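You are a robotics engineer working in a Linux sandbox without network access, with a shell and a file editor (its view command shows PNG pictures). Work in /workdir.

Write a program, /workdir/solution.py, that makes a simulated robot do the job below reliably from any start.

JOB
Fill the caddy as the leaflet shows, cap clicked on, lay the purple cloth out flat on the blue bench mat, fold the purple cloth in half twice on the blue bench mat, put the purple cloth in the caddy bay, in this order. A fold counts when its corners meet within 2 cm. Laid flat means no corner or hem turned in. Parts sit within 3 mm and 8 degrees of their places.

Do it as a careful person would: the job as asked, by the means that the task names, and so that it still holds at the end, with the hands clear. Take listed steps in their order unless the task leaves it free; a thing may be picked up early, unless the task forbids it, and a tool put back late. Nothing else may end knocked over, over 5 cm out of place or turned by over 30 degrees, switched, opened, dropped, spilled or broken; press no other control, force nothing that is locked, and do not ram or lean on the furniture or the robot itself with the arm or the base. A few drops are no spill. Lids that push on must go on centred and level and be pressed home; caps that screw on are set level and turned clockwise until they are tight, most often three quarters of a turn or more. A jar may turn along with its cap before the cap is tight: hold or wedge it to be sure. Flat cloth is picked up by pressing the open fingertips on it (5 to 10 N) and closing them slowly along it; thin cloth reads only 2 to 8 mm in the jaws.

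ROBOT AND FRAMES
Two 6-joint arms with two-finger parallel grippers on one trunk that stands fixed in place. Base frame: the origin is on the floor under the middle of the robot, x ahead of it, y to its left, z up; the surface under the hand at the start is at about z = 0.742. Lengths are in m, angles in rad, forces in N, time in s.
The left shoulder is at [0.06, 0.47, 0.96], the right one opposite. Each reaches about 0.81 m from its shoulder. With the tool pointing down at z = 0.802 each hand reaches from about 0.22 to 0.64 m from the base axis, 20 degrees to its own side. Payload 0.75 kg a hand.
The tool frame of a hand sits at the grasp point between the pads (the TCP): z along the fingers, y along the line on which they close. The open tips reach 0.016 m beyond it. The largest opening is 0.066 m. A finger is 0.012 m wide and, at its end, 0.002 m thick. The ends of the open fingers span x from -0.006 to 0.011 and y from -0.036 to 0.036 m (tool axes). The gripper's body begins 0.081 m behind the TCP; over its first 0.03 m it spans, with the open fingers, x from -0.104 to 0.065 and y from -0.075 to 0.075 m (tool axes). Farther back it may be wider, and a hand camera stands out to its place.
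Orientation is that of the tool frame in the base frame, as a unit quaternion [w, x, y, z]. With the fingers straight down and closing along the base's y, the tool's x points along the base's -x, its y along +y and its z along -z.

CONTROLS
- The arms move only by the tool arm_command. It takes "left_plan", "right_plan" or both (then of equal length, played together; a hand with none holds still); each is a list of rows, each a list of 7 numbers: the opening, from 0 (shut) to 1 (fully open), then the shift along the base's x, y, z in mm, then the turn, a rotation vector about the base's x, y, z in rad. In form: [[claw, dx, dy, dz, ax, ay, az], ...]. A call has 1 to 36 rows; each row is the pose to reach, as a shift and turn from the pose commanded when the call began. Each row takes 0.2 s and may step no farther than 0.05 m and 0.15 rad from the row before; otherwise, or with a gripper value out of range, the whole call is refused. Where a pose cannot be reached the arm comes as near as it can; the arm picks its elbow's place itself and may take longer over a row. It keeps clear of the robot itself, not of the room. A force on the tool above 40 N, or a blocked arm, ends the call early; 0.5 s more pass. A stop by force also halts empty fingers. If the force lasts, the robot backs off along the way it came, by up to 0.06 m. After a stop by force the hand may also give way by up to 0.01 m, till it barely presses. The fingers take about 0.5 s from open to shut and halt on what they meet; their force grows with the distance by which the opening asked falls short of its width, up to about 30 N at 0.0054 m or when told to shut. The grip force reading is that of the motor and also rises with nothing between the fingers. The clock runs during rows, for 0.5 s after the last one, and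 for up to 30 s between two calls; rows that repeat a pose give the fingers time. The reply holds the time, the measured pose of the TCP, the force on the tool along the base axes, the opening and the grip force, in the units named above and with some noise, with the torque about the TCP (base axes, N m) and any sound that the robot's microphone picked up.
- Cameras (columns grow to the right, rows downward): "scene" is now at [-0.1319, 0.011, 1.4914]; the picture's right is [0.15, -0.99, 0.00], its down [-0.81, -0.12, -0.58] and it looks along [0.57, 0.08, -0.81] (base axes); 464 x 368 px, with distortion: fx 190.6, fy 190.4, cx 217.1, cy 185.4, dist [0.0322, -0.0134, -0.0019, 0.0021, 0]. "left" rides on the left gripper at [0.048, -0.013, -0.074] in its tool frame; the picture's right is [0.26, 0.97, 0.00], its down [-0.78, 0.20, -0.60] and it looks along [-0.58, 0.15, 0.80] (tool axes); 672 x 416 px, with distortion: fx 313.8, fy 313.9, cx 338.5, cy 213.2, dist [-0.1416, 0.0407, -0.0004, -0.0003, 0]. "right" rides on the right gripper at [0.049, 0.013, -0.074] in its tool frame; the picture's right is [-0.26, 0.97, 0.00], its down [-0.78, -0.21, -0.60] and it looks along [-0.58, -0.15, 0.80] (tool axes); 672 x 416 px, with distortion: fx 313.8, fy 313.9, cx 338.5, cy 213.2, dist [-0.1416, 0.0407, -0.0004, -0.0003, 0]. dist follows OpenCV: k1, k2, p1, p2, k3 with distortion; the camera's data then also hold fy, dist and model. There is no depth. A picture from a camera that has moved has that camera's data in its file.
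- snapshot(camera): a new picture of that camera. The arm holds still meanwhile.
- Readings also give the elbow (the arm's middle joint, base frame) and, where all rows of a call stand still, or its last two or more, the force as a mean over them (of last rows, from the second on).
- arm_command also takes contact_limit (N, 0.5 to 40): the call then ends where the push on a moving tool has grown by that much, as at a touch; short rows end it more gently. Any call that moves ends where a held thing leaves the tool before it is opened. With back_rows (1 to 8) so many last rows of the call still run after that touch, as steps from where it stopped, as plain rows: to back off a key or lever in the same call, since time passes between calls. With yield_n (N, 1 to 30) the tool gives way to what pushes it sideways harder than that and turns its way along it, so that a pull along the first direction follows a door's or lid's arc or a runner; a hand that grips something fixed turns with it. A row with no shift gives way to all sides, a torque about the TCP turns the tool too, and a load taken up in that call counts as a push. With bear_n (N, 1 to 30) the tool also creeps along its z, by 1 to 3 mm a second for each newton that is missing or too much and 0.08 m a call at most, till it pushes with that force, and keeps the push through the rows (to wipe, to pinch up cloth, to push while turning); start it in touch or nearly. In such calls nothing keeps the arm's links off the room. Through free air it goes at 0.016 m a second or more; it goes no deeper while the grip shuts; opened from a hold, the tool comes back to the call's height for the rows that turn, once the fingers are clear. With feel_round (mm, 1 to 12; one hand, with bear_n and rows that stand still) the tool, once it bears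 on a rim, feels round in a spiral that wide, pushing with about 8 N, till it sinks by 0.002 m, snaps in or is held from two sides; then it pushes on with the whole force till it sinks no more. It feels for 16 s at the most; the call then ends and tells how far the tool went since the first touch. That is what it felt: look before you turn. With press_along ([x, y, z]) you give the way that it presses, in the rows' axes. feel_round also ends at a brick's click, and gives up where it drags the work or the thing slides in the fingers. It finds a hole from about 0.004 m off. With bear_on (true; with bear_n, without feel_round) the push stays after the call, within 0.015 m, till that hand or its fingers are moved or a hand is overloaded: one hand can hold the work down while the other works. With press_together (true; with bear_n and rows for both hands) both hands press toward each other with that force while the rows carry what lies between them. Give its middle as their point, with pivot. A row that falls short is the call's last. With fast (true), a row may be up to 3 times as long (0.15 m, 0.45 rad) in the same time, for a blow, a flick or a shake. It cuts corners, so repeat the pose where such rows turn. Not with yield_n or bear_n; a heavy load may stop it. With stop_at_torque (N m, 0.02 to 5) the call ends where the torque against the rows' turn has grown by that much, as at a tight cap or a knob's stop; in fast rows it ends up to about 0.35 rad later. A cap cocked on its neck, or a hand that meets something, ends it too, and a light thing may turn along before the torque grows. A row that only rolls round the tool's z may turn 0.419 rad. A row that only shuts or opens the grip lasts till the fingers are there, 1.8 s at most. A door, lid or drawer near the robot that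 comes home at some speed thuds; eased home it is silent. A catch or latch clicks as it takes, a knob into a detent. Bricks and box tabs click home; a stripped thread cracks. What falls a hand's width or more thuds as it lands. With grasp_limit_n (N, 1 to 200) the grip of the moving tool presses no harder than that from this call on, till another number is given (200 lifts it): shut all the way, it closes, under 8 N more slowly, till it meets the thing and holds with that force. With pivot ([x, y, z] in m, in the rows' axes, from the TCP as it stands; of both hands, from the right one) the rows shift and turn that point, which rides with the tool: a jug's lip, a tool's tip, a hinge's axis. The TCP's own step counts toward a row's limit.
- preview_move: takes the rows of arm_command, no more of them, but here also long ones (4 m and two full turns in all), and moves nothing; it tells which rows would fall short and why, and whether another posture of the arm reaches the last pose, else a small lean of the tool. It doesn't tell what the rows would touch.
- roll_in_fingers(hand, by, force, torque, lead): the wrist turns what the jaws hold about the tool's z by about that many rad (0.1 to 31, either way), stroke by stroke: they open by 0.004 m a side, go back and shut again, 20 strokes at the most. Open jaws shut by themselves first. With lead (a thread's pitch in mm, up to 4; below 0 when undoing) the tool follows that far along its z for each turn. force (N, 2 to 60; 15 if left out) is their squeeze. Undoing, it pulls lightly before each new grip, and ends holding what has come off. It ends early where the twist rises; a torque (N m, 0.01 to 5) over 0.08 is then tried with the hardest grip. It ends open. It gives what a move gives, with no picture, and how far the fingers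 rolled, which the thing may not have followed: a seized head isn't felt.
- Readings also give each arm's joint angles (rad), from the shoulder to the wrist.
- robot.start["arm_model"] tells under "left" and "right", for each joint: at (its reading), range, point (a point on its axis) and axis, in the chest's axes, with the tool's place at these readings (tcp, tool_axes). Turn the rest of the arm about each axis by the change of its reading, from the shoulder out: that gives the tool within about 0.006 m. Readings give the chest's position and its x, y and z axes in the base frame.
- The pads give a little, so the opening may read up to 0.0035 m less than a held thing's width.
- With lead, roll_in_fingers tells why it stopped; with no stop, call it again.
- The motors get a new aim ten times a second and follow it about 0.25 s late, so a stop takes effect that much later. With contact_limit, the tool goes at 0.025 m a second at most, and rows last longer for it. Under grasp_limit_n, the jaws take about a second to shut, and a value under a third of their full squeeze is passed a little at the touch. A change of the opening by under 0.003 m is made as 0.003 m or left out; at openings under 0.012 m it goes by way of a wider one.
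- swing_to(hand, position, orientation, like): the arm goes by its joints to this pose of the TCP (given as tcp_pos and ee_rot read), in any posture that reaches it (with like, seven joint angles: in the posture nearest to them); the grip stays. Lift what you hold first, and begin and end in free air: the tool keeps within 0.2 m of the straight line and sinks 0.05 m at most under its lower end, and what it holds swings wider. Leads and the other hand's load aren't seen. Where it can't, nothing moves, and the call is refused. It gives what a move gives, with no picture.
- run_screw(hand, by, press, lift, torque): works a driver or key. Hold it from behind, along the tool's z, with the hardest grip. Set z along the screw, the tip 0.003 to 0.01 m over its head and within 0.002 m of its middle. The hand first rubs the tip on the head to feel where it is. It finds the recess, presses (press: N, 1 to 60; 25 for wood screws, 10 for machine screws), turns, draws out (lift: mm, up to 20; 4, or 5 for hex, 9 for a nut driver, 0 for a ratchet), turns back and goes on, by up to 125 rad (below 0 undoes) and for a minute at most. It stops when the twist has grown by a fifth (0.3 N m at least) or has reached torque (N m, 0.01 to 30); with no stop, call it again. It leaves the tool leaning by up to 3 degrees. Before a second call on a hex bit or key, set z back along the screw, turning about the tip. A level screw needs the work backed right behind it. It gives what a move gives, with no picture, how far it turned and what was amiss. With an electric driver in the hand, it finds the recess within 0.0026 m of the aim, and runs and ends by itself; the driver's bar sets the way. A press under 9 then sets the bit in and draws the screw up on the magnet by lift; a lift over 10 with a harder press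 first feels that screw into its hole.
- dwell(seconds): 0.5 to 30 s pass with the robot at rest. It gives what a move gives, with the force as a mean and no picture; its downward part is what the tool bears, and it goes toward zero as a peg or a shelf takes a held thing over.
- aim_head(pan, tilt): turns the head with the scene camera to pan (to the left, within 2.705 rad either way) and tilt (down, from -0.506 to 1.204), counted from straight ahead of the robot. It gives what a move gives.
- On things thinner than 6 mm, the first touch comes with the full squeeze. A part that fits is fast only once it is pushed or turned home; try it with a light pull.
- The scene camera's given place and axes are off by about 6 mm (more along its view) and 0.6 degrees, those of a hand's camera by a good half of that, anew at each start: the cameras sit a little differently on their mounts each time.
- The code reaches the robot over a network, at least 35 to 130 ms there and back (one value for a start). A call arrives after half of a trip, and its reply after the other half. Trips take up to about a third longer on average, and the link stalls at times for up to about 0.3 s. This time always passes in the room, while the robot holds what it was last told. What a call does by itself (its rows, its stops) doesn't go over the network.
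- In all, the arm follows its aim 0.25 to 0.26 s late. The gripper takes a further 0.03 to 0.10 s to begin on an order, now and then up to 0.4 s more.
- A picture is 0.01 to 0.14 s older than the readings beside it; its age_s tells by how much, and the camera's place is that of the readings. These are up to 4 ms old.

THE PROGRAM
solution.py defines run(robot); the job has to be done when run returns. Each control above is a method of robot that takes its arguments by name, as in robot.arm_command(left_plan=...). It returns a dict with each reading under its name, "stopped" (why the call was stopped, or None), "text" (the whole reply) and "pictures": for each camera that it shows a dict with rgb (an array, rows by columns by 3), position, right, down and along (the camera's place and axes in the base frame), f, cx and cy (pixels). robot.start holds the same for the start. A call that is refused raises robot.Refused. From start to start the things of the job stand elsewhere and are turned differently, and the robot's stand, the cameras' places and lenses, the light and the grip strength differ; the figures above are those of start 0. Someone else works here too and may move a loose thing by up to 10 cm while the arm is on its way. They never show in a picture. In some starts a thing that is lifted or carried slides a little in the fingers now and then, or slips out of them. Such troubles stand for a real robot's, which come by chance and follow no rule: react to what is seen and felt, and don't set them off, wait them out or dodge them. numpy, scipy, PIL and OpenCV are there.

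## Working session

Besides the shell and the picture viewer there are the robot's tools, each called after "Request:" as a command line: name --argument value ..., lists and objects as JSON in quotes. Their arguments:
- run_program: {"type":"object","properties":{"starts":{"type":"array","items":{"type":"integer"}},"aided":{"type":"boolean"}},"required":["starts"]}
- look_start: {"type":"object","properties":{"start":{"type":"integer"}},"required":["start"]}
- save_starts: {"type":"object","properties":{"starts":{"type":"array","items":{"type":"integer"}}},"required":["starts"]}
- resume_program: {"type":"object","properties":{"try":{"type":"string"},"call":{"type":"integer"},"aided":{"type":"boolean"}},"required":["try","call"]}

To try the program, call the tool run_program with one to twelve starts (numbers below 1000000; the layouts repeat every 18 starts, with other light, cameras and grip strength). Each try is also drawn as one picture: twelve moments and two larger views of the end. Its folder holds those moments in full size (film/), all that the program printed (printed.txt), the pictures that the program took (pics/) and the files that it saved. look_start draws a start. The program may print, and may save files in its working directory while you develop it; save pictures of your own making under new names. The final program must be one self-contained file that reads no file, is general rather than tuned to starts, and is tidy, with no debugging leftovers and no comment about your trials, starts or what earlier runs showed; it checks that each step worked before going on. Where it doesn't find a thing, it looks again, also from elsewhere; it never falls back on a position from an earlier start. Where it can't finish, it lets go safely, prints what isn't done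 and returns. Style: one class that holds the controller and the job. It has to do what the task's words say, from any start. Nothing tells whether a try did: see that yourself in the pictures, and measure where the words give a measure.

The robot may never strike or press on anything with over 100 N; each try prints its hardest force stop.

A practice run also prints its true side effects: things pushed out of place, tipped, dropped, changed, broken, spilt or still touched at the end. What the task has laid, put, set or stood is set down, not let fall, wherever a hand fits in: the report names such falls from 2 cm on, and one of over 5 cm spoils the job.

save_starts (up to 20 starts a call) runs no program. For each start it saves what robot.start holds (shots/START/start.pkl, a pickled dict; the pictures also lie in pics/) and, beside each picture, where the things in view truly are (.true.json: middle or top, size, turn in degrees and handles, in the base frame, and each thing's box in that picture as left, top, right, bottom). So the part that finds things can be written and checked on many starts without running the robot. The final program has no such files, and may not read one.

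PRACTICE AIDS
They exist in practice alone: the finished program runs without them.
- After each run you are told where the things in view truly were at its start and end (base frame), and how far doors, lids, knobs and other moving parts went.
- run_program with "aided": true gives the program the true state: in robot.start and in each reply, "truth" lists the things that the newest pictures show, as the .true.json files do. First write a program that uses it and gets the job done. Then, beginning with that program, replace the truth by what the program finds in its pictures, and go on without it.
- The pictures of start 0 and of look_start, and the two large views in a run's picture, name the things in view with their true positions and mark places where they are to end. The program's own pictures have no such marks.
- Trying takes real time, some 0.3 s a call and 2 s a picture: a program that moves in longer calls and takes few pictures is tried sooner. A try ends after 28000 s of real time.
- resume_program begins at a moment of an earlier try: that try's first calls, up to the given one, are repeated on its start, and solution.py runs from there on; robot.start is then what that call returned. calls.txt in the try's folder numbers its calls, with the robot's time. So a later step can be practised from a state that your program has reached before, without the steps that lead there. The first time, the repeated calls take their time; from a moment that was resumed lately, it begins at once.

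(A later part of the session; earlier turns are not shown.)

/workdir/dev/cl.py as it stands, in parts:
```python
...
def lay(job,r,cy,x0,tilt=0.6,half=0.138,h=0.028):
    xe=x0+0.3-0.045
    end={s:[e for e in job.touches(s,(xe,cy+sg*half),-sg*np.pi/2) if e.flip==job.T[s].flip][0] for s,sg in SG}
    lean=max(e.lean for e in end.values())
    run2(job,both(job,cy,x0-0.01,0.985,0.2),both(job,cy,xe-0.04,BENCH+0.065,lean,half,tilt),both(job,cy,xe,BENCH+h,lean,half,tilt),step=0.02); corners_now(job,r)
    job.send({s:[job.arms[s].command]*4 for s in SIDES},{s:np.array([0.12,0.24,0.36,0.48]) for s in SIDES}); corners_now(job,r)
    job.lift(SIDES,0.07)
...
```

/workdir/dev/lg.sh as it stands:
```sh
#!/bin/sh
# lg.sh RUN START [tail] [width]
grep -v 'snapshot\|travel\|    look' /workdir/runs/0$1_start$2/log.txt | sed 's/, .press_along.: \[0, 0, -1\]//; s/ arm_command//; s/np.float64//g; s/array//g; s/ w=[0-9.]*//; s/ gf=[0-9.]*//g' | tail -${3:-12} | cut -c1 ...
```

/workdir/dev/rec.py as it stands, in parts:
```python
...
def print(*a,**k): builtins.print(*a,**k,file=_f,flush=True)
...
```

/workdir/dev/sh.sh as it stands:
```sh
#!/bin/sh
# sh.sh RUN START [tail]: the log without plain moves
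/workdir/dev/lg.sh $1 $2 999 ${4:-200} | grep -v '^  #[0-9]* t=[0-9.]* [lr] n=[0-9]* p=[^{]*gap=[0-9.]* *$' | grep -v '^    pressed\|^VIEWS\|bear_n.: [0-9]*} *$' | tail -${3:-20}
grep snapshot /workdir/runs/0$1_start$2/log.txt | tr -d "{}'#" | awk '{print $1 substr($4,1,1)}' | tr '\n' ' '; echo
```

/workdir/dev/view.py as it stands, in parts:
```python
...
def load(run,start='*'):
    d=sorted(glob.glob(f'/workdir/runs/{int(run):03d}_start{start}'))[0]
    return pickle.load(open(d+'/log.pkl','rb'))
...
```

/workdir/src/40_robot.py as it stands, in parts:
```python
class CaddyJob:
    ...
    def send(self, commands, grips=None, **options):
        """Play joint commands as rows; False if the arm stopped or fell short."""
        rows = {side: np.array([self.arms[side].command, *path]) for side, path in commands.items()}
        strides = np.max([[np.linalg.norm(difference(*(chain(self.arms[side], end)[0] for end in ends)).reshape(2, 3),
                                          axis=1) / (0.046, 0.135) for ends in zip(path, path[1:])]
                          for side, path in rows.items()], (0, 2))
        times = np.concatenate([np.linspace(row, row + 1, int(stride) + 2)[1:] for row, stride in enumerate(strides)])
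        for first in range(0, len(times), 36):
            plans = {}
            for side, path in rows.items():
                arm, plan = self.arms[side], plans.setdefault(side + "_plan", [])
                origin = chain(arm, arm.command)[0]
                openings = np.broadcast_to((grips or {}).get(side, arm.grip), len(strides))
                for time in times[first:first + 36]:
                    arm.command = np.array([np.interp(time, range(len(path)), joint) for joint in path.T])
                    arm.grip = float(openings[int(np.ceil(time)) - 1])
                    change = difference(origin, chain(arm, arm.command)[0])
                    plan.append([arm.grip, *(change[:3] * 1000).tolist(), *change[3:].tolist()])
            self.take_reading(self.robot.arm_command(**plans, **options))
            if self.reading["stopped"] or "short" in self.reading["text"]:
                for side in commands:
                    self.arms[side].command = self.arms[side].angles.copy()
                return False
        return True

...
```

```bash
cd /workdir; python3 - <<'E'
import re
s=open('dev/cl.py').read()
parts=re.split(r'\n(?=def )',s)
want=['near','hang','both','lay','see','place','slide','hem_near','mism','uv','release','fold1','hold_pose','hold_opts','opts','two','tips','laykeep','tip_corner','scoop_at','classic3','carry_in','rim_lay','pk','pl']
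for p in parts:
    m=re.match(r'def (\w+)',p)
    if m and m.group(1) in want: print(p)
E
cat dev/e38.py dev/e35.py
```

```text
def near(outline,p):
    cs=cloth_corners(outline); c=min(cs,key=lambda c:np.linalg.norm(c.point-p[:2]))
    print('   corner',c.point,'off',((c.point-p[:2])*1000).round(0),'score',round(c.score,2),'runs',c.runs,'rank',[x is c for x in cs].index(True))
    if np.linalg.norm(c.point-p[:2])>0.03: raise Trouble('corner hidden')
    return c
def hang(job,r,o,C,cy,x0,ks=(2,3)):
    cs={'right':near(o,C[ks[0]]),'left':near(o,C[ks[1]])}
    def options(s): return bopts(job,s,cs[s],s=='right')
    T=job.pair_up({s:options(s) for s in SIDES})
    print('   pair',[(t.point,round(t.heading,2),t.flip,round(t.lean,1)) for t in T.values()])
    for s in SIDES[::-1]:
        job.travel(s,shifted(T[s].pose,UP*0.07),grip=PINCH/OPENING); cs[s]=job.close_up(s,cs[s])
        T[s]=min(options(s),key=lambda t:abs(t.flip-T[s].flip)+abs(t.lean-T[s].lean))
    job.pinch({s:T[s].pose for s in SIDES})
    for s in SIDES: job.snapshot(s)
    job.T=T; job.lift(SIDES,0.05)
    run2(job,both(job,cy,x0+0.13,0.93,0.3,0.125),both(job,cy,x0+0.0,1.01,0.2),step=0.03); job.snapshot('scene'); corners(r)
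def both(job,cy,x,z,lean=0.0,half=0.136,tilt=0.0):
    return {s:nudge(touch_pose(job.T[s],(x,cy+sg*half,z),-sg*np.pi/2,lean)@frame(TIP),np.r_[0,0,0,0,-tilt,0])@frame(-TIP) for s,sg in SG}
def lay(job,r,cy,x0,tilt=0.6,half=0.138,h=0.028):
    xe=x0+0.3-0.045
    end={s:[e for e in job.touches(s,(xe,cy+sg*half),-sg*np.pi/2) if e.flip==job.T[s].flip][0] for s,sg in SG}
    lean=max(e.lean for e in end.values())
    run2(job,both(job,cy,x0-0.01,0.985,0.2),both(job,cy,xe-0.04,BENCH+0.065,lean,half,tilt),both(job,cy,xe,BENCH+h,lean,half,tilt),step=0.02); corners_now(job,r)
    job.send({s:[job.arms[s].command]*4 for s in SIDES},{s:np.array([0.12,0.24,0.36,0.48]) for s in SIDES}); corners_now(job,r)
    job.lift(SIDES,0.07)
def see(job,r,c,side='left'):
    o=job.view_cloth(side,np.array(c)); print('VIEWS',[k for k,x in enumerate(r.log) if x[0]=='snapshot'][-len(job.views):],'area',round(o.area/0.09,3)); del job.views
    return o,corners(r)
def place(job):
    mat=job.belief[30:32]; return np.clip(0,mat[1]+0.09,mat[1]+0.18), mat[0]-0.29+0.008
def slide(job,pts,shifts,heads,force=5):
    T={s:job.touches(s,pts[s],heads[s],stroke=shifts[s],gap=0.0) for s in pts}
    T=job.pair_up(T) if len(T)==2 else {s:t[0] for s,t in T.items()}
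    print('   slide',[(t.point,round(t.heading,2),t.flip,round(t.lean,1)) for t in T.values()])
    for s in T: job.travel(s,shifted(T[s].pose,UP*0.06),grip=0.0)
    job.press({s:t.pose for s,t in T.items()},force)
    n=int(max(np.linalg.norm(v) for v in shifts.values())/0.006)+1
    job.bear({s:np.outer(np.linspace(0,1,n+1)[1:],np.r_[shifts[s],np.zeros(4)]) for s in T},force=force)
    job.lift(T,0.07)
def pk(job): job.travel('right',tool_pose((0.3,-0.45,1.0)))
def hem_near(job,s,p):
    view=job.look(s); view.pose=job.tool(s)@job.arms[s].mount
    o=cloth_outline([view],p-0.12,p+0.12,0.001); P=o.points[o.seen]
    return P[np.argmin(np.linalg.norm(P-p,axis=1))]
def mism(C):
    d=lambda i,j: round(float(np.linalg.norm(C[i]-C[j])*1000))
    print('MISMATCH 01',d(0,1),'23',d(2,3),'03',d(0,3),'12',d(1,2),'02',d(0,2),'13',d(1,3))
def release(job,sides,w=0.4): job.send({s:[job.arms[s].command]*3 for s in sides},{s:np.array([1,2,3])/3*w for s in sides})
def fold1(job,r,o,C,cy,xs=0.28,tilt=-0.3,h=0.015):
    P=np.array([near(o,c).point for c in C]); mid={'left':(P[0]+P[3])/2,'right':(P[1]+P[2])/2}
    u=unit(mid['left']-mid['right'])
    T=job.pair_up({s:job.touches(s,mid[s]-sg*u*0.014,heading_of(-sg*u)) for s,sg in SG}); job.T=T
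    print('   pair',[(t.point,round(t.heading,2),t.flip,round(t.lean,1)) for t in T.values()])
    for s in SIDES[::-1]: job.travel(s,shifted(T[s].pose,UP*0.07),grip=PINCH/OPENING)
    job.pinch({s:T[s].pose for s in SIDES})
    for s in SIDES: job.snapshot(s)
    half=np.linalg.norm(T['left'].point-T['right'].point)/2
    run2(job,both(job,cy,T['left'].point[0],BENCH+0.16,0.1,half),both(job,cy,xs,BENCH+0.16,0.1,half),step=0.02); mism(corners_now(job,r))
    for s in SIDES: job.snapshot(s)
    run2(job,both(job,cy,xs+0.02,BENCH+0.125,0.1,half),both(job,cy,xs+0.12,BENCH+0.04,0.1,half,tilt),both(job,cy,xs+0.16,BENCH+h,0.1,half,tilt),step=0.015); mism(corners_now(job,r))
    release(job,SIDES); job.lift(SIDES,0.07)
def pl(job): job.travel('left',tool_pose((0.3,0.45,1.0)))
def hold_pose(point,heading,flip,lean,tilt):
    return frame(point,turn(UP*heading)@turn((tilt,0,0)))@tip_pose((0,0,0),0,lean,flip*np.pi)
def hold_opts(job,s,point,heading,flip,lean=0.2,tilt=0.0,obstacles=None,n=25):
    O=[(abs(l-lean)+1.5*abs(t-tilt),l,t) for l in np.arange(-0.6,0.75,0.1) for t in np.arange(-0.7,0.75,0.1)]; out=[]; pts=hand_points(0.01)
    for c,l,t in sorted(O):
        pose=hold_pose(point,heading,flip,l,t)
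        if job.reaches(s,pose) and job.clearance(obstacles,pts,[shifted(pose,UP*0.01)])>0.012:
            out.append(SimpleNamespace(cost=c,pose=pose,lean=l,tilt=t))
            if len(out)>=n: break
    return out
def two(job,flips,c,yaw,half,z,lean=0.2,tilt=0.0):
    """yaw: from the left tips to the right tips; tilt>0: fingers point to the left of yaw"""
    ob=job.obstacles(); d=bearing(yaw)*half; c=np.r_[c,BENCH+z]
    T=job.pair_up({'left':hold_opts(job,'left',c-d,yaw,flips['left'],lean,tilt,ob),'right':hold_opts(job,'right',c+d,yaw+np.pi,flips['right'],lean,-tilt,ob)})
    if T is None: raise Trouble(f'no pair {c} {yaw}')
    #print('   two',c.round(3),round(yaw,2),[(round(t.lean,1),round(t.tilt,1)) for t in T.values()])
    return {s:t.pose for s,t in T.items()}
def tips(job,s): return (job.tool(s)@frame(TIP))[:3,3]
def uv(C,u,v,o): print('   uv',[(round((c[:2]-o)@u*1000),round((c[:2]-o)@v*1000),round((c[2]-BENCH)*1000)) for c in C])
def opts(job,s,point,heading,flip,aim,ob,n=25):
    """aim: level part of the fingers' direction"""
    h=bearing(heading)[:2]; return hold_opts(job,s,point,heading,flip,np.arcsin(aim@h),np.arcsin(cross(h,aim)),ob,n)
def laykeep(job,F,half,end,Y,lean=0.1,length=0.13,via=2,tilt=-0.3,h=0.018):
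    d=bearing(Y+np.pi/2)[:2]; end=np.array(end); a=end-(length+0.03)*d
    l,rr=tips(job,'left'),tips(job,'right'); c=(l+rr)[:2]/2; y0=heading_of(rr-l); H=length+0.03
    W=[two(job,F,c+(a-c)*i/via,y0+(Y-y0)*i/via,half,H,lean) for i in range(via+1)]
    run2(job,*W,two(job,F,a+0.02*d,Y,half,length-0.005,lean),two(job,F,end-0.04*d,Y,half,0.04,lean,tilt),two(job,F,end,Y,half,h,lean,tilt),step=0.015)
    release(job,['left']); job.lift(['left'],0.07)
def tip_corner(job,s,p,d):
    view=job.look(s); view.pose=job.tool(s)@job.arms[s].mount
    o=cloth_outline([view],p-0.1,p+0.1,0.001); P=o.points[o.seen]; P=P[np.linalg.norm(P-p,axis=1)<0.04]
    a,b=(turn(UP*k*np.pi/4)[:2,:2]@d for k in (1,-1)); q=a*(P@a).min()+b*(P@b).min(); print('   corner',((q-p)*1000).round(1)); return q
def scoop_at(job,s,T,q,inw,tilt=0.06,force=7,outside=0.007):
    inw=np.r_[inw,0]; q=np.r_[q,BENCH+0.003]
    pose=nudge(touch_pose(T,q+inw*(job.gap(s)/2-outside))@frame(TIP),np.r_[0,0,0,np.cross(inw,UP)*tilt])@frame(-TIP)
    job.press({s:pose},force)
    for _ in range(3):
        ax=job.tool(s)[:3,1]; err=tilt-ax[2]*np.sign(ax@inw)
        if abs(err)>0.008: job.bear({s:[np.r_[0,0,0,np.cross(inw,UP)*(err+0.004*np.sign(err))]]*3},force=force)
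    job.snapshot(s); t=tips(job,s)-q; print('   outer',round((t@inw-job.gap(s)/2)*1000,1),'side',round(cross(inw,t)*1000,1))
    inner=lambda: tips(job,s)@inw+job.gap(s)/2
    anchor=inner(); lead=0.010; log=[]
    for _ in range(12):
        g0=job.gap(s); g1=g0-0.007 if g0>0.019 else 0.0; gs=np.array([g0,(g0+g1)/2,g1,g1])
        ok=job.bear({s:np.outer(lead+(g0-gs)/2,np.r_[inw,0,0,0])},{s:gs/OPENING},force)
        slip=anchor-inner(); lead=slip*(1.2 if slip>0 else 0.7)+(0 if ok else 0.010); log.append((round(job.gap(s)*1000),round(slip*1000,1),round(float(np.array(job.reading[s+'_contact_force'])@inw),1),ok))
        if ok and g1==0: break
    print('   slips',log)
    job.go(s,shifted(job.tool(s),UP*0.025+inw*0.008),step=0.015); job.snapshot(s)
def classic3(job,r,A,B,K,u,inset=0.016,gap=0.044,fk=0,roll=-np.pi,trail=0.7,back=0.028):
    v=np.array([u[1],-u[0]]); ob=job.obstacles(); hk=heading_of(u); k0=tips(job,'right') if r else np.r_[A+0.14*v+0.014*u,BENCH+0.018]
    Q=job.pair_up({'left':job.touches('left',A+v*inset+u*(gap/2-0.007),heading_of(v),stroke=u*gap/2,gap=gap),'right':opts(job,'right',k0,hk,fk,-0.5*v+0.2*u,ob,80)}); T=Q['left']
    print('   pair',T.point,T.flip,round(T.lean,1),round(T.cost,2),round(Q['right'].lean,1),round(Q['right'].tilt,1),posture(job.arms['right'],Q['right'].pose)[5])
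    def way(B):
        W=[]; a=A+v*inset+u*(gap-0.007)
        for f,z,w in ((0.12,0.05,0.15),(0.3,0.085,0.35),(0.5,0.10,0.55),(0.7,0.08,0.75),(0.9,0.04,0.92),(1,0.018,1)):
            P={'left':opts(job,'left',np.r_[a*(1-f)+f*(B+v*inset-u*back),BENCH+z],T.heading,T.flip,0.2*v-np.sin(trail)*u*max(2*f-1,-0.2)*1.0,ob,50),
               'right':opts(job,'right',np.r_[k0[:2]*(1-f)+f*K,BENCH+z+0.006],hk+roll*w,fk,-0.45*v,ob,50)}
            R=job.pair_up(P); print('   way',f,[len(x) for x in P.values()],R and [(round(float(t.lean),1),round(float(t.tilt),1)) for t in R.values()],R and posture(job.arms['right'],R['right'].pose)[5].round(2)); W.append(R and {s:R[s].pose for s in SIDES})
        return W
    if r is None: return way(B)
    s='left'; job.go('right',Q['right'].pose,step=0.015)
    job.travel(s,shifted(T.pose,UP*0.05),grip=gap/OPENING); A=tip_corner(job,s,A,unit(u+v))
    scoop_at(job,s,T,A+v*inset,u)
    C=corners(r); mism(C); W=way(B)
    run2(job,*W[:3],step=0.015); C=corners_now(job,r); B=(C[0,:2]+C[3,:2])/2+(0.003,-0.001); W=way(B)
    for s in SIDES: job.snapshot(s)
    run2(job,*W[3:],step=0.015)
    for s in SIDES: job.snapshot(s)
    uv(corners(r),u,v,B); release(job,SIDES,0.4); job.snapshot('left'); job.move({s:[shifted(job.tool(s),-0.05*job.tool(s)[:3,2]+UP*0.02)] for s in SIDES},step=0.015); job.snapshot('left'); pl(job)
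    o,C=see(job,r,B+0.07*(v-u),'right'); mism(C); uv(C,u,v,B)

def carry_in(job,r,p,inw,s='right',opening=0.066,way=1):
    T=job.touches(s,p+inw*(opening/2-0.007),heading_of(inw)+np.pi/2,stroke=inw*opening/2,gap=opening)[0]; print('   T',T.point,T.flip,round(T.lean,1),round(T.cost,2))
    job.travel(s,shifted(T.pose,UP*0.05),grip=opening/OPENING); q=hem_near(job,s,p)
    scoop_at(job,s,T,q,inw,force=6); mism(corners(r)); print('gap',job.gap(s)); job.Tc=T; rim_lay(job,r,T,inw,way)
def rim_lay(job,r,T,inw,way=1,s='right'):
    bay=carry(job.landmark('caddy'),(-0.034,0,0.0)); ob=job.obstacles(); rot=np.arctan2(cross(inw,np.array([0,way])),inw@(0,way)); print('rot',rot)
    def P(p,z,w,trail=0.0): return opts(job,s,np.r_[p[:2],BENCH+z],T.heading+w*rot,T.flip,np.array([0,np.sin(trail)]),ob,1)[0].pose
    t=tips(job,s); a=bay+(0,0.16,0)
    job.go(s,P(t+np.r_[inw,0]*0.01,0.13,0),P((t+a)/2,0.13,0.5),P(a,0.125,1),step=0.015); mism(corners_now(job,r)); job.snapshot(s)
    job.go(s,P(bay+(0,0.13,0),0.09,1,0.2),P(bay+(0,0.08,0),0.065,1,0.5),P(bay+(0,0.03,0),0.055,1,0.6),step=0.015); mism(corners_now(job,r))
    e=-0.03 if way>0 else -0.02
    job.go(s,P(bay+(0,e+0.015,0),0.035,1,0.6),P(bay+(0,e,0),0.018,1,0.6),step=0.015); mism(corners_now(job,r)); job.snapshot(s)
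    release(job,[s],0.4); job.go(s,shifted(job.tool(s),-0.06*job.tool(s)[:3,2]+UP*0.02),step=0.015)
    job.travel(s,tool_pose(bay+(0.0,0,0.24),0,-0.1),grip=1.0); job.snapshot(s); C=corners(r); mism(C); uv(C,np.array([0,1]),np.array([1,0]),bay[:2])

HAND_ROOM=0.008; TRUNK_FRONT=0.148
def main(r):
    job=resumed(r,59,1,4); psi=-0.9; M=np.array([0.455,-0.07]); v=bearing(psi)[:2]; u=np.array([-v[1],v[0]])
    C=corners(r); off=np.array([0.003,-0.001])
    classic3(job,r,(C[1,:2]+C[2,:2])/2+off,(C[0,:2]+C[3,:2])/2+off,M+0.122*u-0.005*v,u)
    c=np.array(r.truth['purple cloth']['centre'][:2])+off
    carry_in(job,r,c+0.074*v,-v,way=1)
HAND_ROOM=0.02
def main(r):
    job=resumed(r,38,1,21); half=np.linalg.norm(tips(job,'left')-tips(job,'right'))/2; psi=-0.9; M=np.array([0.455,-0.07]); v=bearing(psi)[:2]; u=np.array([-v[1],v[0]])
    laykeep(job,{'left':0,'right':0},half,M-0.012*v,-np.pi/2+psi,via=3); C=corners_now(job,r); mism(C); uv(C,u,v,M); off=np.array([0.003,-0.001])
    classic2(job,r,(C[1,:2]+C[2,:2])/2+off,(C[0,:2]+C[3,:2])/2+off,M+0.13*u-0.005*v,u)
```

```bash
cd /workdir; dev/sh.sh 63 1 60 | cut -c1-260; python3 dev/view.py 63:1 6-24 4 1600
```

```text
CLOTH [[0.479, 0.135, 0.744], [0.249, -0.048, 0.746], [0.245, -0.056, 0.743], [0.481, 0.125, 0.743]] sides [0.294 0.009 0.297 0.01 ] {'top_z': 0.772, 'lies_open': 0.5}
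   pair [ 0.2717 -0.0562  0.744 ] 0 0.1 0.05 0.2 0.7 -0.947316949983768
   corner [-5.6 -0.7]
   outer -8.1 side 0.8
   slips [(37, (3.8), -4.5, True), (30, (3.8), -5.1, True), (20, (1.6), -4.5, True), (13, (1.5), -4.9, True), (10, (0.4), -5.7, True)]
CLOTH [[0.476, 0.135, 0.744], [0.27, -0.036, 0.759], [0.274, -0.034, 0.76], [0.48, 0.125, 0.743]] sides [0.268 0.005 0.261 0.011] {'top_z': 0.769, 'lies_open': 0.49}
MISMATCH 01 268 23 261 03 11 12 5 02 264 13 265
   way 0.12 [50, 50] [(0.3, 0.1), (-0.2, 0.4)] 0.1
   way 0.3 [50, 50] [(0.2, 0.1), (-0.5, 0.2)] 0.79
   way 0.5 [50, 50] [(0.2, -0.0), (-0.5, -0.0)] 1.5
   way 0.7 [50, 50] [(0.2, -0.2), (-0.5, -0.3)] 2.19
   way 0.9 [50, 24] [(0.2, -0.5), (-0.5, -0.5)] 2.62
   way 1 [50, 8] [(0.2, -0.7), (-0.6, -0.5)] 2.71
CLOTH [[0.473, 0.134, 0.744], [0.368, 0.027, 0.852], [0.346, -0.073, 0.76], [0.478, 0.125, 0.743]] sides [0.185 0.138 0.239 0.01 ] {'top_z': 0.861, 'lies_open': 0.33}
   way 0.12 [50, 50] [(0.3, 0.1), (-0.2, 0.4)] 0.1
   way 0.3 [50, 50] [(0.2, 0.1), (-0.5, 0.2)] 0.79
   way 0.5 [50, 50] [(0.2, -0.0), (-0.5, -0.1)] 1.58
   way 0.7 [50, 50] [(0.3, -0.2), (-0.4, -0.3)] 2.28
   way 0.9 [50, 24] [(0.2, -0.5), (-0.5, -0.5)] 2.62
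   way 1 [50, 8] [(0.2, -0.7), (-0.6, -0.5)] 2.71
CLOTH [[0.473, 0.134, 0.744], [0.457, 0.104, 0.769], [0.447, 0.072, 0.747], [0.478, 0.125, 0.743]] sides [0.042 0.04  0.062 0.01 ] {'top_z': 0.783, 'lies_open': 0.26}
   uv [(-1, -8, 2), (-32, 6, 27), (-60, 25, 5), (-3, 2, 1)]
CLOTH [[0.473, 0.134, 0.745], [0.477, 0.12, 0.756], [0.447, 0.073, 0.747], [0.478, 0.125, 0.743]] sides [0.018 0.056 0.061 0.01 ] {'top_z': 0.769, 'lies_open': 0.26}
MISMATCH 01 18 23 61 03 10 12 56 02 66 13 14
   uv [(-1, -8, 3), (-6, 6, 14), (-59, 24, 5), (-3, 2, 1)]
   T [ 0.4968 -0.0086  0.744 ] 1 -0.3 0.23
   outer -4.5 side 2.1
  #41 t=279.4 r n=4 p=[0.4854, 0.0037, 0.7629] F=[0.5, -0.2, 2.7] gap=0.0148 {'bear_n': 6} stopped in row 4 (right hand): the held thing left the tool; the commanded pose is now the measured one
   slips [(59, (6.1), -3.4, True), (52, (2.4), -3.3, True), (44, (-1.3), -3.7, True), (37, (-4.3), -3.0, True), (30, (-4.2), -2.7, True), (22, (-3.6), -1.7, True), (15, (2.3), -0.5, False), (3, (-1.1)
CLOTH [[0.47, 0.148, 0.743], [0.474, 0.136, 0.756], [0.441, 0.09, 0.747], [0.477, 0.136, 0.743]] sides [0.018 0.057 0.059 0.014] {'top_z': 0.794, 'lies_open': 0.22}
MISMATCH 01 18 23 59 03 14 12 57 02 65 13 13
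gap 0.0031
rot -0.6707963267948965
CLOTH [[0.33, -0.175, 0.744], [0.338, -0.166, 0.765], [0.334, -0.167, 0.768], [0.321, -0.178, 0.748]] sides [0.024 0.005 0.026 0.01 ] {'top_z': 0.927, 'lies_open': 0.09}
MISMATCH 01 24 23 26 03 10 12 5 02 26 13 27
CLOTH [[0.336, -0.185, 0.743], [0.351, -0.211, 0.749], [0.355, -0.212, 0.751], [0.324, -0.189, 0.743]] sides [0.031 0.005 0.039 0.013] {'top_z': 0.83, 'lies_open': 0.22}
MISMATCH 01 31 23 39 03 13 12 5 02 34 13 35
CLOTH [[0.334, -0.239, 0.766], [0.352, -0.254, 0.748], [0.356, -0.253, 0.749], [0.322, -0.239, 0.76]] sides [0.03  0.004 0.038 0.013] {'top_z': 0.792, 'lies_open': 0.25}
MISMATCH 01 30 23 38 03 13 12 4 02 31 13 36
CLOTH [[0.334, -0.239, 0.766], [0.352, -0.254, 0.748], [0.355, -0.253, 0.748], [0.322, -0.239, 0.76]] sides [0.03  0.003 0.038 0.013] {'top_z': 0.771, 'lies_open': 0.27}
MISMATCH 01 30 23 38 03 13 12 3 02 31 13 36
   uv [(96, 29, 24), (81, 47, 6), (82, 50, 6), (96, 17, 18)]
3l 6l 13l 15s 16l 17r 19l 20r 22l 24l 27r 29r 31r 34r 44r 46s 47r 49s 51s 52r 56r 
```

View /workdir/pics/a.png

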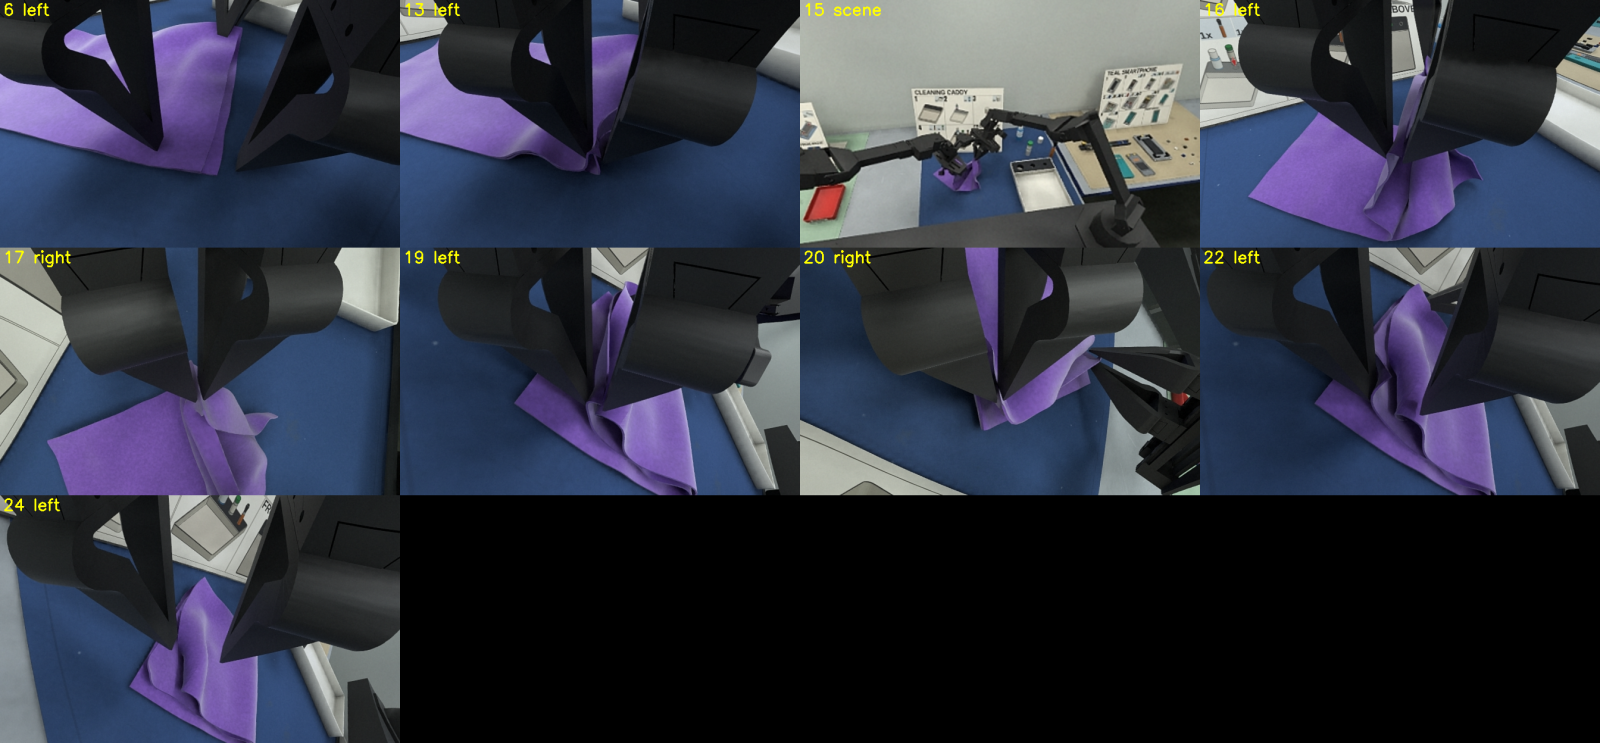

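```bash
cd /workdir; for n in 61 63; do echo == $n; grep -E '^  #([0-9]|1[0-9]|2[0-1]) ' runs/0${n}_start1/log.txt | grep arm_command | sed -E 's/arm_command //; s/w=[0-9.]+//; s/ r n=.*//; s/\{.*//' | cut -c1-120; done; cat dev/z.py | head -30; cd dev; python3 z.py 63:1 6,13,16,19 2
```

```text
== 61
  #1 t=210.7
  #2 t=214.7 l n=16 p=[0.2723, -0.0535, 0.8201] F=[-1.3, 3.6, 1.2] gap=0.0438 gf=0.0   
  #4 t=216.9 l n=6 p=[0.2626, -0.0575, 0.7709] F=[-0.2, 0.5, 1.6] gap=0.0438 gf=0.1   
  #5 t=218.7 l n=6 p=[0.2621, -0.058, 0.7632] F=[-1.3, 4.1, 11.2] gap=0.0434 gf=0.2 
  #7 t=221.7 l n=11 p=[0.2672, -0.054, 0.7637] F=[-1.0, -7.1, 7.2] gap=0.0025 gf=24.1 
  #8 t=223.1 l n=4 p=[0.2677, -0.0529, 0.7754] F=[1.1, 0.5, -1.9] gap=0.0024 gf=24.1   
  #10 t=229.0 l n=19 p=[0.3718, 0.0266, 0.861] F=[1.7, -3.4, -1.6] gap=0.0023 gf=24.0
  #14 t=234.8 l n=17 p=[0.462, 0.1029, 0.7832] F=[0.0, -0.6, 1.6] gap=0.0023 gf=24.1
  #17 t=236.9 l n=3 p=[0.4601, 0.1041, 0.7811] F=[-0.3, 0.0, 0.8] gap=0.0267 gf=0.1
  #19 t=239.1 l n=7 p=[0.4742, 0.1322, 0.8342] F=[0.1, -0.2, -2.0] gap=0.0267 gf=0.1
  #21 t=242.6 l n=13 p=[0.2985, 0.4442, 1.0144] F=[3.2, -1.1, 0.4] gap=0.0267 gf=0.0   
== 63
  #1 t=210.8
  #2 t=214.7 l n=16 p=[0.2726, -0.0537, 0.82] F=[-0.5, 1.5, 1.3] gap=0.0438 gf=0.0   
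  #4 t=217.2 l n=6 p=[0.2623, -0.0571, 0.7717] F=[0.9, -0.4, 2.0] gap=0.0438 gf=0.0   
  #5 t=219.0 l n=6 p=[0.2619, -0.0571, 0.7631] F=[-2.1, 6.5, 11.7] gap=0.0434 gf=0.0 
  #7 t=220.6 l n=4 p=[0.2613, -0.0572, 0.7631] F=[-1.5, -5.3, 7.8] gap=0.0372 gf=0.7 
  #8 t=222.0 l n=4 p=[0.2642, -0.0547, 0.7631] F=[-1.8, -6.0, 7.9] gap=0.0297 gf=0.0 
  #9 t=223.9 l n=4 p=[0.2698, -0.0507, 0.7633] F=[-2.8, -3.7, 8.6] gap=0.0205 gf=0.5 
  #10 t=225.3 l n=4 p=[0.2729, -0.0485, 0.7634] F=[-0.6, -7.1, 8.2] gap=0.0129 gf=4.1 
  #11 t=226.7 l n=4 p=[0.2749, -0.0466, 0.7637] F=[-2.0, -6.7, 9.2] gap=0.0097 gf=22.7 
  #12 t=228.1 l n=4 p=[0.2779, -0.0399, 0.7714] F=[1.5, -2.5, -2.0] gap=0.0077 gf=18.0   
  #14 t=234.5 l n=19 p=[0.3756, 0.0251, 0.8642] F=[2.9, -4.7, -1.6] gap=0.0077 gf=17.3
  #18 t=241.1 l n=17 p=[0.4708, 0.1039, 0.7782] F=[-4.0, 1.6, 2.0] gap=0.0079 gf=17.8
  #21 t=244.3 l n=3 p=[0.471, 0.1041, 0.7784] F=[-0.3, -0.5, 0.4] gap=0.0264 gf=0.0
# z.py RUN:START idx cols : crops round the fingertips
import sys,cv2,numpy as np
from view import load,rgb,sheet
log=load(*sys.argv[1].split(':')); ims=[]
ks=[k for p in sys.argv[2].split(',') for k in range(int(p.split('-')[0]),int(p.split('-')[-1])+1) if k<len(log)]
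for k in ks:
    for c,p in log[k][2].get('pictures',{}).items():
        if c=='scene' or k==0: continue
        im=cv2.rotate(rgb(p)[:,:,::-1].copy(),cv2.ROTATE_180); im=im[130:390,150:522].copy()
        cv2.putText(im,f'{k}{c[0]}',(5,25),0,0.9,(0,255,255),2); ims.append(im)
sheet(ims,int(sys.argv[3]),'/workdir/pics/a.png',int(sys.argv[4]) if len(sys.argv)>4 else 1500)
```

View /workdir/pics/a.png

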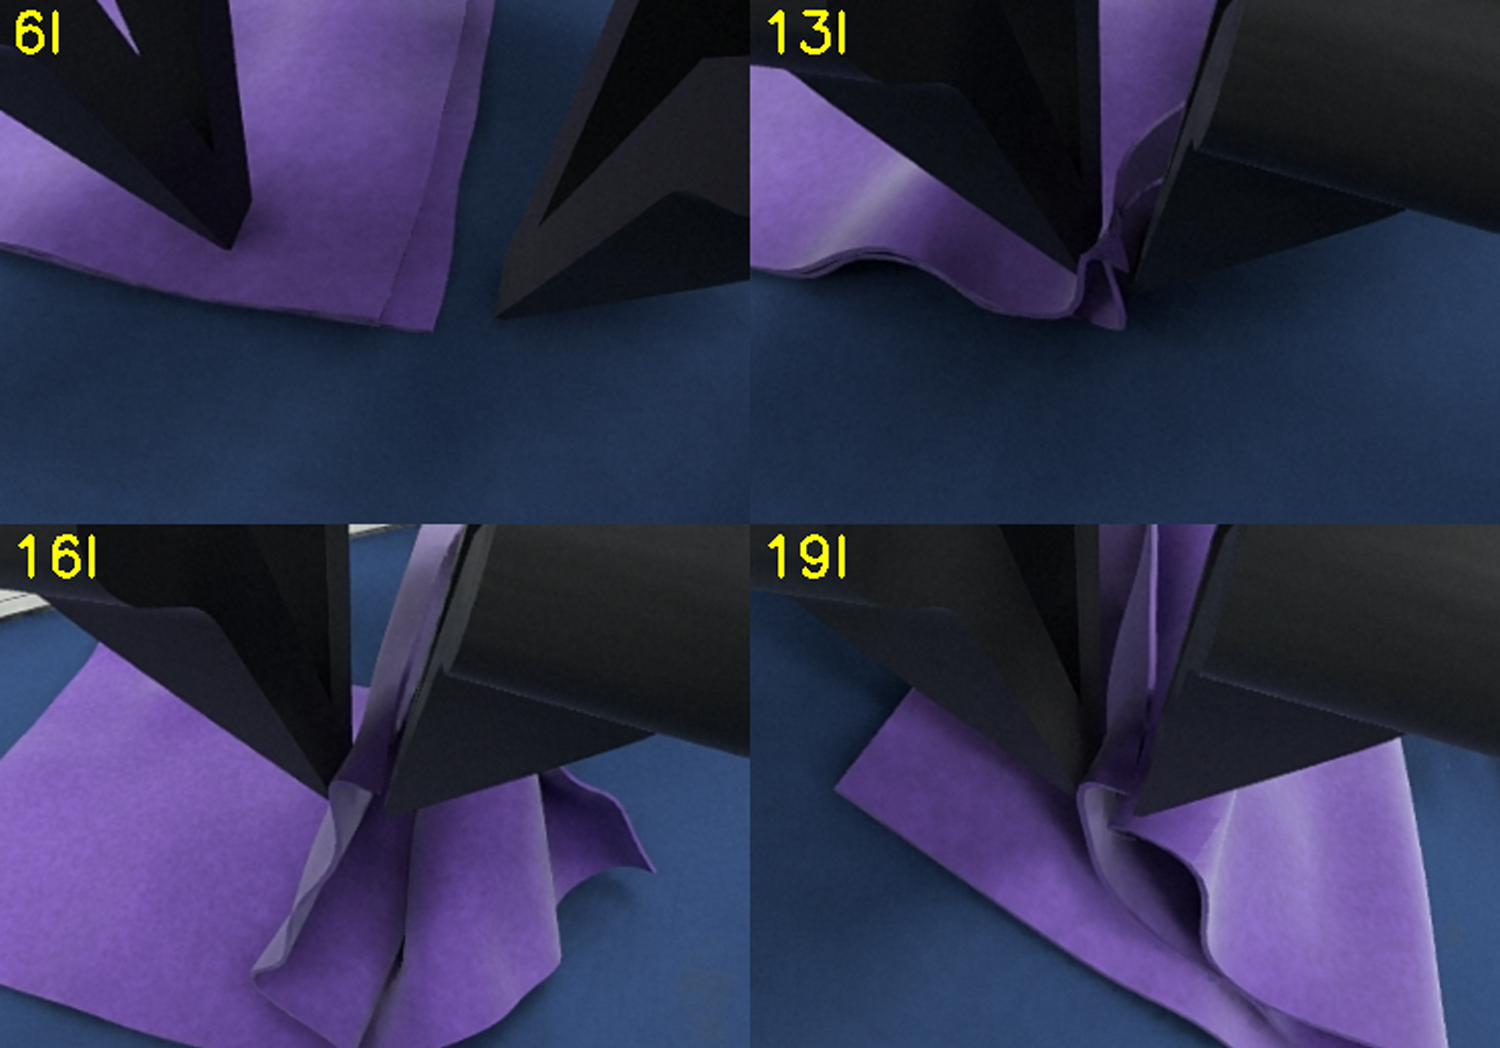

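```bash
cd /workdir; python3 - <<'E'
import re
s=open('dev/cl.py').read()
parts=re.split(r'\n(?=def )',s)
want=['bopts','drag','corners_now']
for p in parts:
    m=re.match(r'def (\w+)',p)
    if m and m.group(1) in want: print(p)
E
cat dev/e10.py dev/e12.py dev/g1.py dev/geo.py dev/dry.py; ls pics | head -50; ls runs | wc -l
```

```text
def bopts(job,s,c,right,point=None):
    B=c.hems[int(right)]; A=np.array([-B[1],B[0]])*np.sign(cross(B,c.inward))
    return job.touches(s,c.point+B*(0.008+PINCH/2)+A*0.012,heading_of(A))
def drag(job,r,c,goal,hg,s='left'):
    T=bopts(job,s,c,True)[0]; print('   drag',T.point,round(T.heading,2),T.flip,round(T.lean,1))
    job.travel(s,shifted(T.pose,UP*0.07),grip=PINCH/OPENING); c=job.close_up(s,c)
    T=min(bopts(job,s,c,True),key=lambda t:abs(t.flip-T.flip)+abs(t.lean-T.lean))
    job.pinch({s:T.pose}); job.snapshot(s)
    out=bearing(hg-np.pi/2)
    E=[e for e in job.touches(s,goal,hg) if e.flip==T.flip][0]; print('   to',E.flip,round(E.lean,1))
    job.go(s,shifted(job.tool(s),UP*0.015),shifted(E.pose,UP*0.025),step=0.02); job.snapshot(s)
    job.spread({s:E.pose},{s:0.03*out[:2]})
def corners_now(job,r): job.snapshot('scene'); return corners(r)
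def main(r):
    job=CaddyJob(r); r.job=job
    job.survey(); job.travel('right',tool_pose((0.3,-0.45,1.0))); job.survey_left()
    cy,x0=place(job)
    o,C=see(job,r,r.truth['purple cloth']['centre'][:2])
    drag(job,r,near(o,C[2]),np.array([max(0.29,x0+0.06),-0.06]),1.1)
    o,C=see(job,r,(0.35,0.08))
    for i in range(2):
        hang(job,r,o,C,cy,x0); lay(job,r,cy,x0)
        job.travel('right',tool_pose((0.3,-0.45,1.0)))
        o,C=see(job,r,(x0+0.15,cy))
def main(r):
    job=resumed(r,25,1,10); cy,x0=place(job); C=corners(r)
    a,b=C[0,:2],C[1,:2]
    slide(job,{'left':a+(0.025,-0.015),'right':b+(0.025,0.015)},{'left':np.array([-0.052,0.006]),'right':np.array([-0.066,-0.006])},{'left':0.0,'right':0.0})
    pk(job)
    o,C=see(job,r,(x0+0.15,cy))
exec(open('/workdir/dev/geo.py').read())
L=layouts(); L[16]=(L[16][0],np.array([0.65,0.059,-0.227])); pickle.dump(L,open('/workdir/dev/lay.pkl','wb'))
def plan(job,only=None):
    m,a,x,y=(g.ravel() for g in np.meshgrid((1,-1) if only is None else only,np.arange(0.1,1.58,0.05),np.arange(0.2,0.4,0.005),np.arange(-0.2,0.2,0.005)))
    u,v=np.c_[np.sin(a),m*np.cos(a)],np.c_[np.cos(a),-m*np.sin(a)]; h=CLOTH/2
    at=lambda i,j: np.c_[x,y]+i*u+j*v
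    sh=np.c_[0.06+0*m,0.47*m]; n=lambda p: np.linalg.norm(p,axis=1)
    def loc(pose,p): return (p-pose[:2,3])@pose[:2,:2]
    def out(p,half): d=np.abs(p)-half; return np.where(d.max(1)>0,n(np.maximum(d,0)),d.max(1))
    mat=lambda p: -out(loc(job.landmark('mat'),p),MAT_HALF)
    cad=lambda p: out(loc(job.landmark('caddy'),p),CADDY_HALF)
    leaf=lambda p: out(loc(job.leaflet,p)-(0.1,0),(0.1,LEAFLET_HALF))
    G={'S':0.585-n(at(0.015,0.016)-sh),'plat':x-0.215,'K':0.725-n(at(2*h-0.022,h-0.005)-sh*(1,-1)),'leafK':leaf(at(2*h,h))-0.005,'leafS':leaf(at(2*h+0.06,0.07))-0.0,
       'packet':np.min([mat(at(i,j)) for i in (h,2*h) for j in (0,h)],0)+0.005,'sheet':np.min([mat(at(0,j)) for j in (0,h)],0)+0.03,
       'caddy':np.min([cad(at(i,h)) for i in (0,h/2,h)],0)-0.025,'bottle':n(at(0,h+0.07)-job.parts['bottle'][:2,3])-0.09}
    S=np.array(list(G.values())); k=np.argmax(-np.exp(-S/0.008).sum(0))
    return m[k],round(a[k],2),round(x[k],3),round(y[k],3),{g:int(S[i,k]*1000) for i,g in enumerate(G) if S[i,k]<0.03}
if __name__=='__main__':
  for s in range(18):
    job=jobfor(s); print(s,job.belief[30:32],*plan(job,(1,)),'|',*plan(job,(-1,)))
exec(open('/workdir/dev/dry.py').read())
import json
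def layouts():
    if os.path.exists('/workdir/dev/lay.pkl'): return pickle.load(open('/workdir/dev/lay.pkl','rb'))
    out=[]
    for s in range(18):
        st=pickle.load(open(f'/workdir/shots/{s}/start.pkl','rb')); job=CaddyJob(SimpleNamespace(start=st))
        T={t['name']:t for f in glob.glob(f'/workdir/shots/{s}/pics/*.true.json') for t in json.load(open(f))['things']}
        L,q=job.find_landmark(job.make_view('scene',st['pictures']['scene']),'leaflet'); m=T['blue bench mat']['top'][:2]
        print(s,m,L.round(3),round(q,2),T.get('leaflet',{}).get('centre')); out.append((np.array(m),L))
    pickle.dump(out,open('/workdir/dev/lay.pkl','wb')); return out
def jobfor(s):
    m,L=layouts()[s]; job=CaddyJob(SimpleNamespace(start=pickle.load(open(f'/workdir/shots/{s}/start.pkl','rb'))))
    job.belief[30:]=np.r_[m,0,m+(-0.12,-0.185),0]; job.leaflet=flat_frame(L)
    for n,(x,y,_) in SOCKETS.items(): job.parts[n]=job.landmark('caddy')@frame((x,y,FLOOR_HEIGHT))
    job.parts['cap']=job.parts['bottle']@frame(UP*CAP_SEAT); return job
import sys,os,glob; os.makedirs('/tmp/dry',exist_ok=True); os.chdir('/tmp/dry')
exec(''.join(open(f).read() for f in sorted(glob.glob('/workdir/src/*.py'))+['/workdir/dev/rec.py','/workdir/dev/cl.py']))
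print=builtins.print
def dry(run,start,call):
    r=SimpleNamespace(truth={}); job=resumed(r,run,start,call); job.take_reading(job.reading); return job,r
a.png
b.png
c.png
scenes0.png
scenes1.png
84
```

```bash
cd /workdir; ls runs | tr '\n' ' '; python3 - <<'E'
import json,glob,numpy as np,pickle
L=pickle.load(open('/workdir/dev/lay.pkl','rb'))
for s in range(18):
    T={t['name']:t for f in glob.glob(f'/workdir/shots/{s}/pics/*.true.json') for t in json.load(open(f))['things']}
    c=T['purple cloth']; 
    if s==0: print(c.keys())
    C=np.array(c.get('own_corners',c['corners']))
    print(s,L[s][0].round(2),'C',(C[:,:2]*100).round().astype(int).tolist(),'z',((C[:,2]-0.742)*1000).round().astype(int).tolist())
E
```

```text
002_start16 003_start16 004_start10 004_start16 004_start3 005_start12 006_start0 006_start14 007_start0 007_start14 007_start16 008_start14 009_start1 009_start11 009_start2 010_start11 011_start11 012_start11 013_start11 014_start11 015_start1 015_start11 015_start17 015_start2 016_start1 016_start11 016_start17 016_start2 017_start1 018_start1 018_start11 018_start17 018_start2 019_start1 019_start11 019_start17 019_start2 020_start1 020_start11 020_start17 020_start2 021_start1 022_start1 023_start1 024_start1 025_start1 026_start1 027_start1 028_start1 029_start1 030_start1 031_start1 032_start1 033_start1 034_start1 035_start1 036_start1 037_start1 038_start1 039_start1 040_start1 041_start1 042_start1 043_start1 044_start1 045_start1 046_start1 047_start1 048_start1 049_start1 050_start1 051_start1 052_start1 053_start1 054_start1 055_start1 056_start1 057_start1 058_start1 059_start1 060_start1 061_start1 062_start1 063_start1 dict_keys(['name', 'centre', 'corners', 'top_z', 'own_corners', 'lies_open', 'box'])
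0 [ 0.56 -0.1 ] C [[50, 35], [42, 32], [39, 19], [58, 31]] z [-1, -1, 9, -1]
1 [ 0.46 -0.15] C [[45, 38], [41, 32], [44, 20], [53, 37]] z [6, -1, -1, -1]
2 [ 0.46 -0.15] C [[43, 41], [35, 38], [28, 27], [48, 32]] z [4, -1, -1, -1]
3 [ 0.5 -0.2] C [[40, 28], [35, 21], [39, 9], [49, 28]] z [-1, -1, 8, -1]
4 [ 0.46 -0.15] C [[42, 34], [36, 26], [35, 15], [49, 29]] z [8, -1, 1, -1]
5 [ 0.56 -0.25] C [[46, 25], [41, 18], [44, 6], [54, 26]] z [2, -1, 1, -1]
6 [ 0.46 -0.25] C [[44, 35], [39, 27], [42, 14], [52, 32]] z [5, -1, -1, -1]
7 [ 0.46 -0.15] C [[40, 34], [32, 29], [30, 17], [48, 29]] z [1, -1, 5, -1]
8 [ 0.46 -0.2 ] C [[43, 34], [38, 27], [33, 16], [52, 30]] z [2, -1, -1, -1]
9 [ 0.46 -0.15] C [[41, 37], [34, 30], [34, 18], [49, 32]] z [3, -1, 1, -1]
10 [ 0.56 -0.15] C [[51, 41], [46, 35], [48, 20], [60, 38]] z [1, -1, -1, -1]
11 [ 0.56 -0.1 ] C [[55, 48], [46, 47], [38, 35], [60, 41]] z [6, -1, -1, -1]
12 [ 0.46 -0.1 ] C [[42, 46], [38, 39], [40, 27], [53, 43]] z [-1, -1, 17, -1]
13 [ 0.46 -0.25] C [[37, 21], [29, 17], [26, 6], [45, 16]] z [0, -1, 7, -1]
14 [ 0.46 -0.15] C [[41, 31], [34, 27], [28, 14], [49, 25]] z [8, -1, 1, -1]
15 [ 0.46 -0.15] C [[43, 39], [35, 32], [34, 21], [51, 33]] z [3, -1, -1, 4]
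16 [ 0.56 -0.1 ] C [[51, 47], [45, 40], [45, 27], [61, 42]] z [4, -1, 5, -1]
17 [ 0.5 -0.2] C [[43, 37], [36, 31], [33, 20], [51, 32]] z [3, -1, 4, -1]
```

```bash
cd /workdir; cat dev/view.py | head -40; for s in 1 2 11 17; do grep -E '^VIEWS|corner|Trouble' runs/020_start$s/log.txt | cut -c1-110; echo; done
```

```text
import sys,pickle,cv2,numpy as np,glob
def load(run,start='*'):
    d=sorted(glob.glob(f'/workdir/runs/{int(run):03d}_start{start}'))[0]
    return pickle.load(open(d+'/log.pkl','rb'))
def rgb(p):
    a=p['rgb']
    if isinstance(a,bytes): a=cv2.imdecode(np.frombuffer(a,np.uint8),1)[:,:,::-1].copy()
    return a
def sheet(ims,cols,out,w=None):
    H=max(i.shape[0] for i in ims);W=max(i.shape[1] for i in ims)
    rows=(len(ims)+cols-1)//cols
    S=np.zeros((rows*H,cols*W,3),np.uint8)
    for k,i in enumerate(ims):
        S[k//cols*H:k//cols*H+i.shape[0],k%cols*W:k%cols*W+i.shape[1]]=i
    if w: S=cv2.resize(S,None,fx=w/S.shape[1],fy=w/S.shape[1],interpolation=cv2.INTER_AREA if w<S.shape[1] else cv2.INTER_CUBIC)
    cv2.imwrite(out,S)
if __name__=='__main__':
    log=load(*sys.argv[1].split(':')); sel=sys.argv[2] if len(sys.argv)>2 else 'all'
    cols=int(sys.argv[3]) if len(sys.argv)>3 else 4
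    w=int(sys.argv[4]) if len(sys.argv)>4 else 1800
    ims=[]
    for k,(n,kw,r) in enumerate(log):
        if k==0: continue
        for c,p in r.get('pictures',{}).items():
            ok=sel=='all' or sel==c
            for part in sel.split(','):
                if part[0].isdigit():
                    a=part.split('-'); ok|=int(a[0])<=k<=int(a[-1])
            if not ok: continue
            im=rgb(p)[:,:,::-1].copy()
            if c!='scene': im=cv2.rotate(im,cv2.ROTATE_180)
            else: im=cv2.resize(im[20:260,40:428],(672,416),interpolation=cv2.INTER_CUBIC)
            cv2.putText(im,f'{k} {c}',(5,25),0,0.9,(0,255,255),2)
            ims.append(im)
    sheet(ims,cols,'/workdir/pics/a.png',w)
VIEWS [23] area 0.219
   corner [0.4441 0.1949] off [ 4. -2.] score 0.23 runs [0.024 0.04 ] rank 3
VIEWS [40, 42] area 0.349
   corner [ 0.3265 -0.1071] off [ 5. -6.] score 0.78 runs [0.048 0.062] rank 2
   corner [0.4451 0.1179] off [3. 1.] score 0.78 runs [0.07  0.052] rank 1
VIEWS [66, 68] area 0.908
   corner [ 0.4853 -0.1396] off [3. 2.] score 0.1 runs [0.042 0.03 ] rank 3
   corner [0.4737 0.1529] off [31. 13.] score 0.64 runs [0.038 0.162] rank 1
    if np.linalg.norm(c.point-p[:2])>0.03: raise Trouble('corner hidden')
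<run_path>.Trouble: corner hidden

VIEWS [23, 25] area 0.254
   corner [0.2803 0.2638] off [ 0. -3.] score 0.43 runs [0.042 0.054] rank 1
VIEWS [41, 43] area 0.376
   corner [ 0.2925 -0.0952] off [17. -3.] score 0.2 runs [0.036 0.024] rank 2
   corner [0.4542 0.1122] off [9. 0.] score 0.14 runs [0.078 0.106] rank 3
VIEWS [68, 70] area 0.822
   corner [ 0.4947 -0.1175] off [ 54. -25.] score 0.37 runs [0.07  0.038] rank 2
    if np.linalg.norm(c.point-p[:2])>0.03: raise Trouble('corner hidden')
<run_path>.Trouble: corner hidden

VIEWS [23] area 0.303
   corner [0.3782 0.3524] off [-6.  0.] score 0.92 runs [0.056 0.098] rank 0
VIEWS [39] area 0.453
   corner [ 0.3404 -0.095 ] off [ 19. -31.] score 0.31 runs [0.054 0.03 ] rank 3
    if np.linalg.norm(c.point-p[:2])>0.03: raise Trouble('corner hidden')
<run_path>.Trouble: corner hidden

VIEWS [23] area 0.241
   corner [0.3392 0.1856] off [10. -9.] score 0.17 runs [0.026 0.022] rank 2
VIEWS [40, 42] area 0.347
   corner [ 0.3066 -0.0921] off [11.  5.] score 0.03 runs [0.046 0.048] rank 3
   corner [0.4512 0.1503] off [3. 4.] score 0.97 runs [0.098 0.06 ] rank 0
VIEWS [66] area 0.299
   corner [0.2357 0.0404] off [-1.  2.] score 0.32 runs [0.03  0.036] rank 0
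   corner [0.5142 0.102 ] off [1. 3.] score 0.31 runs [0.04 0.05] rank 1
VIEWS [92, 94] area 0.872
```

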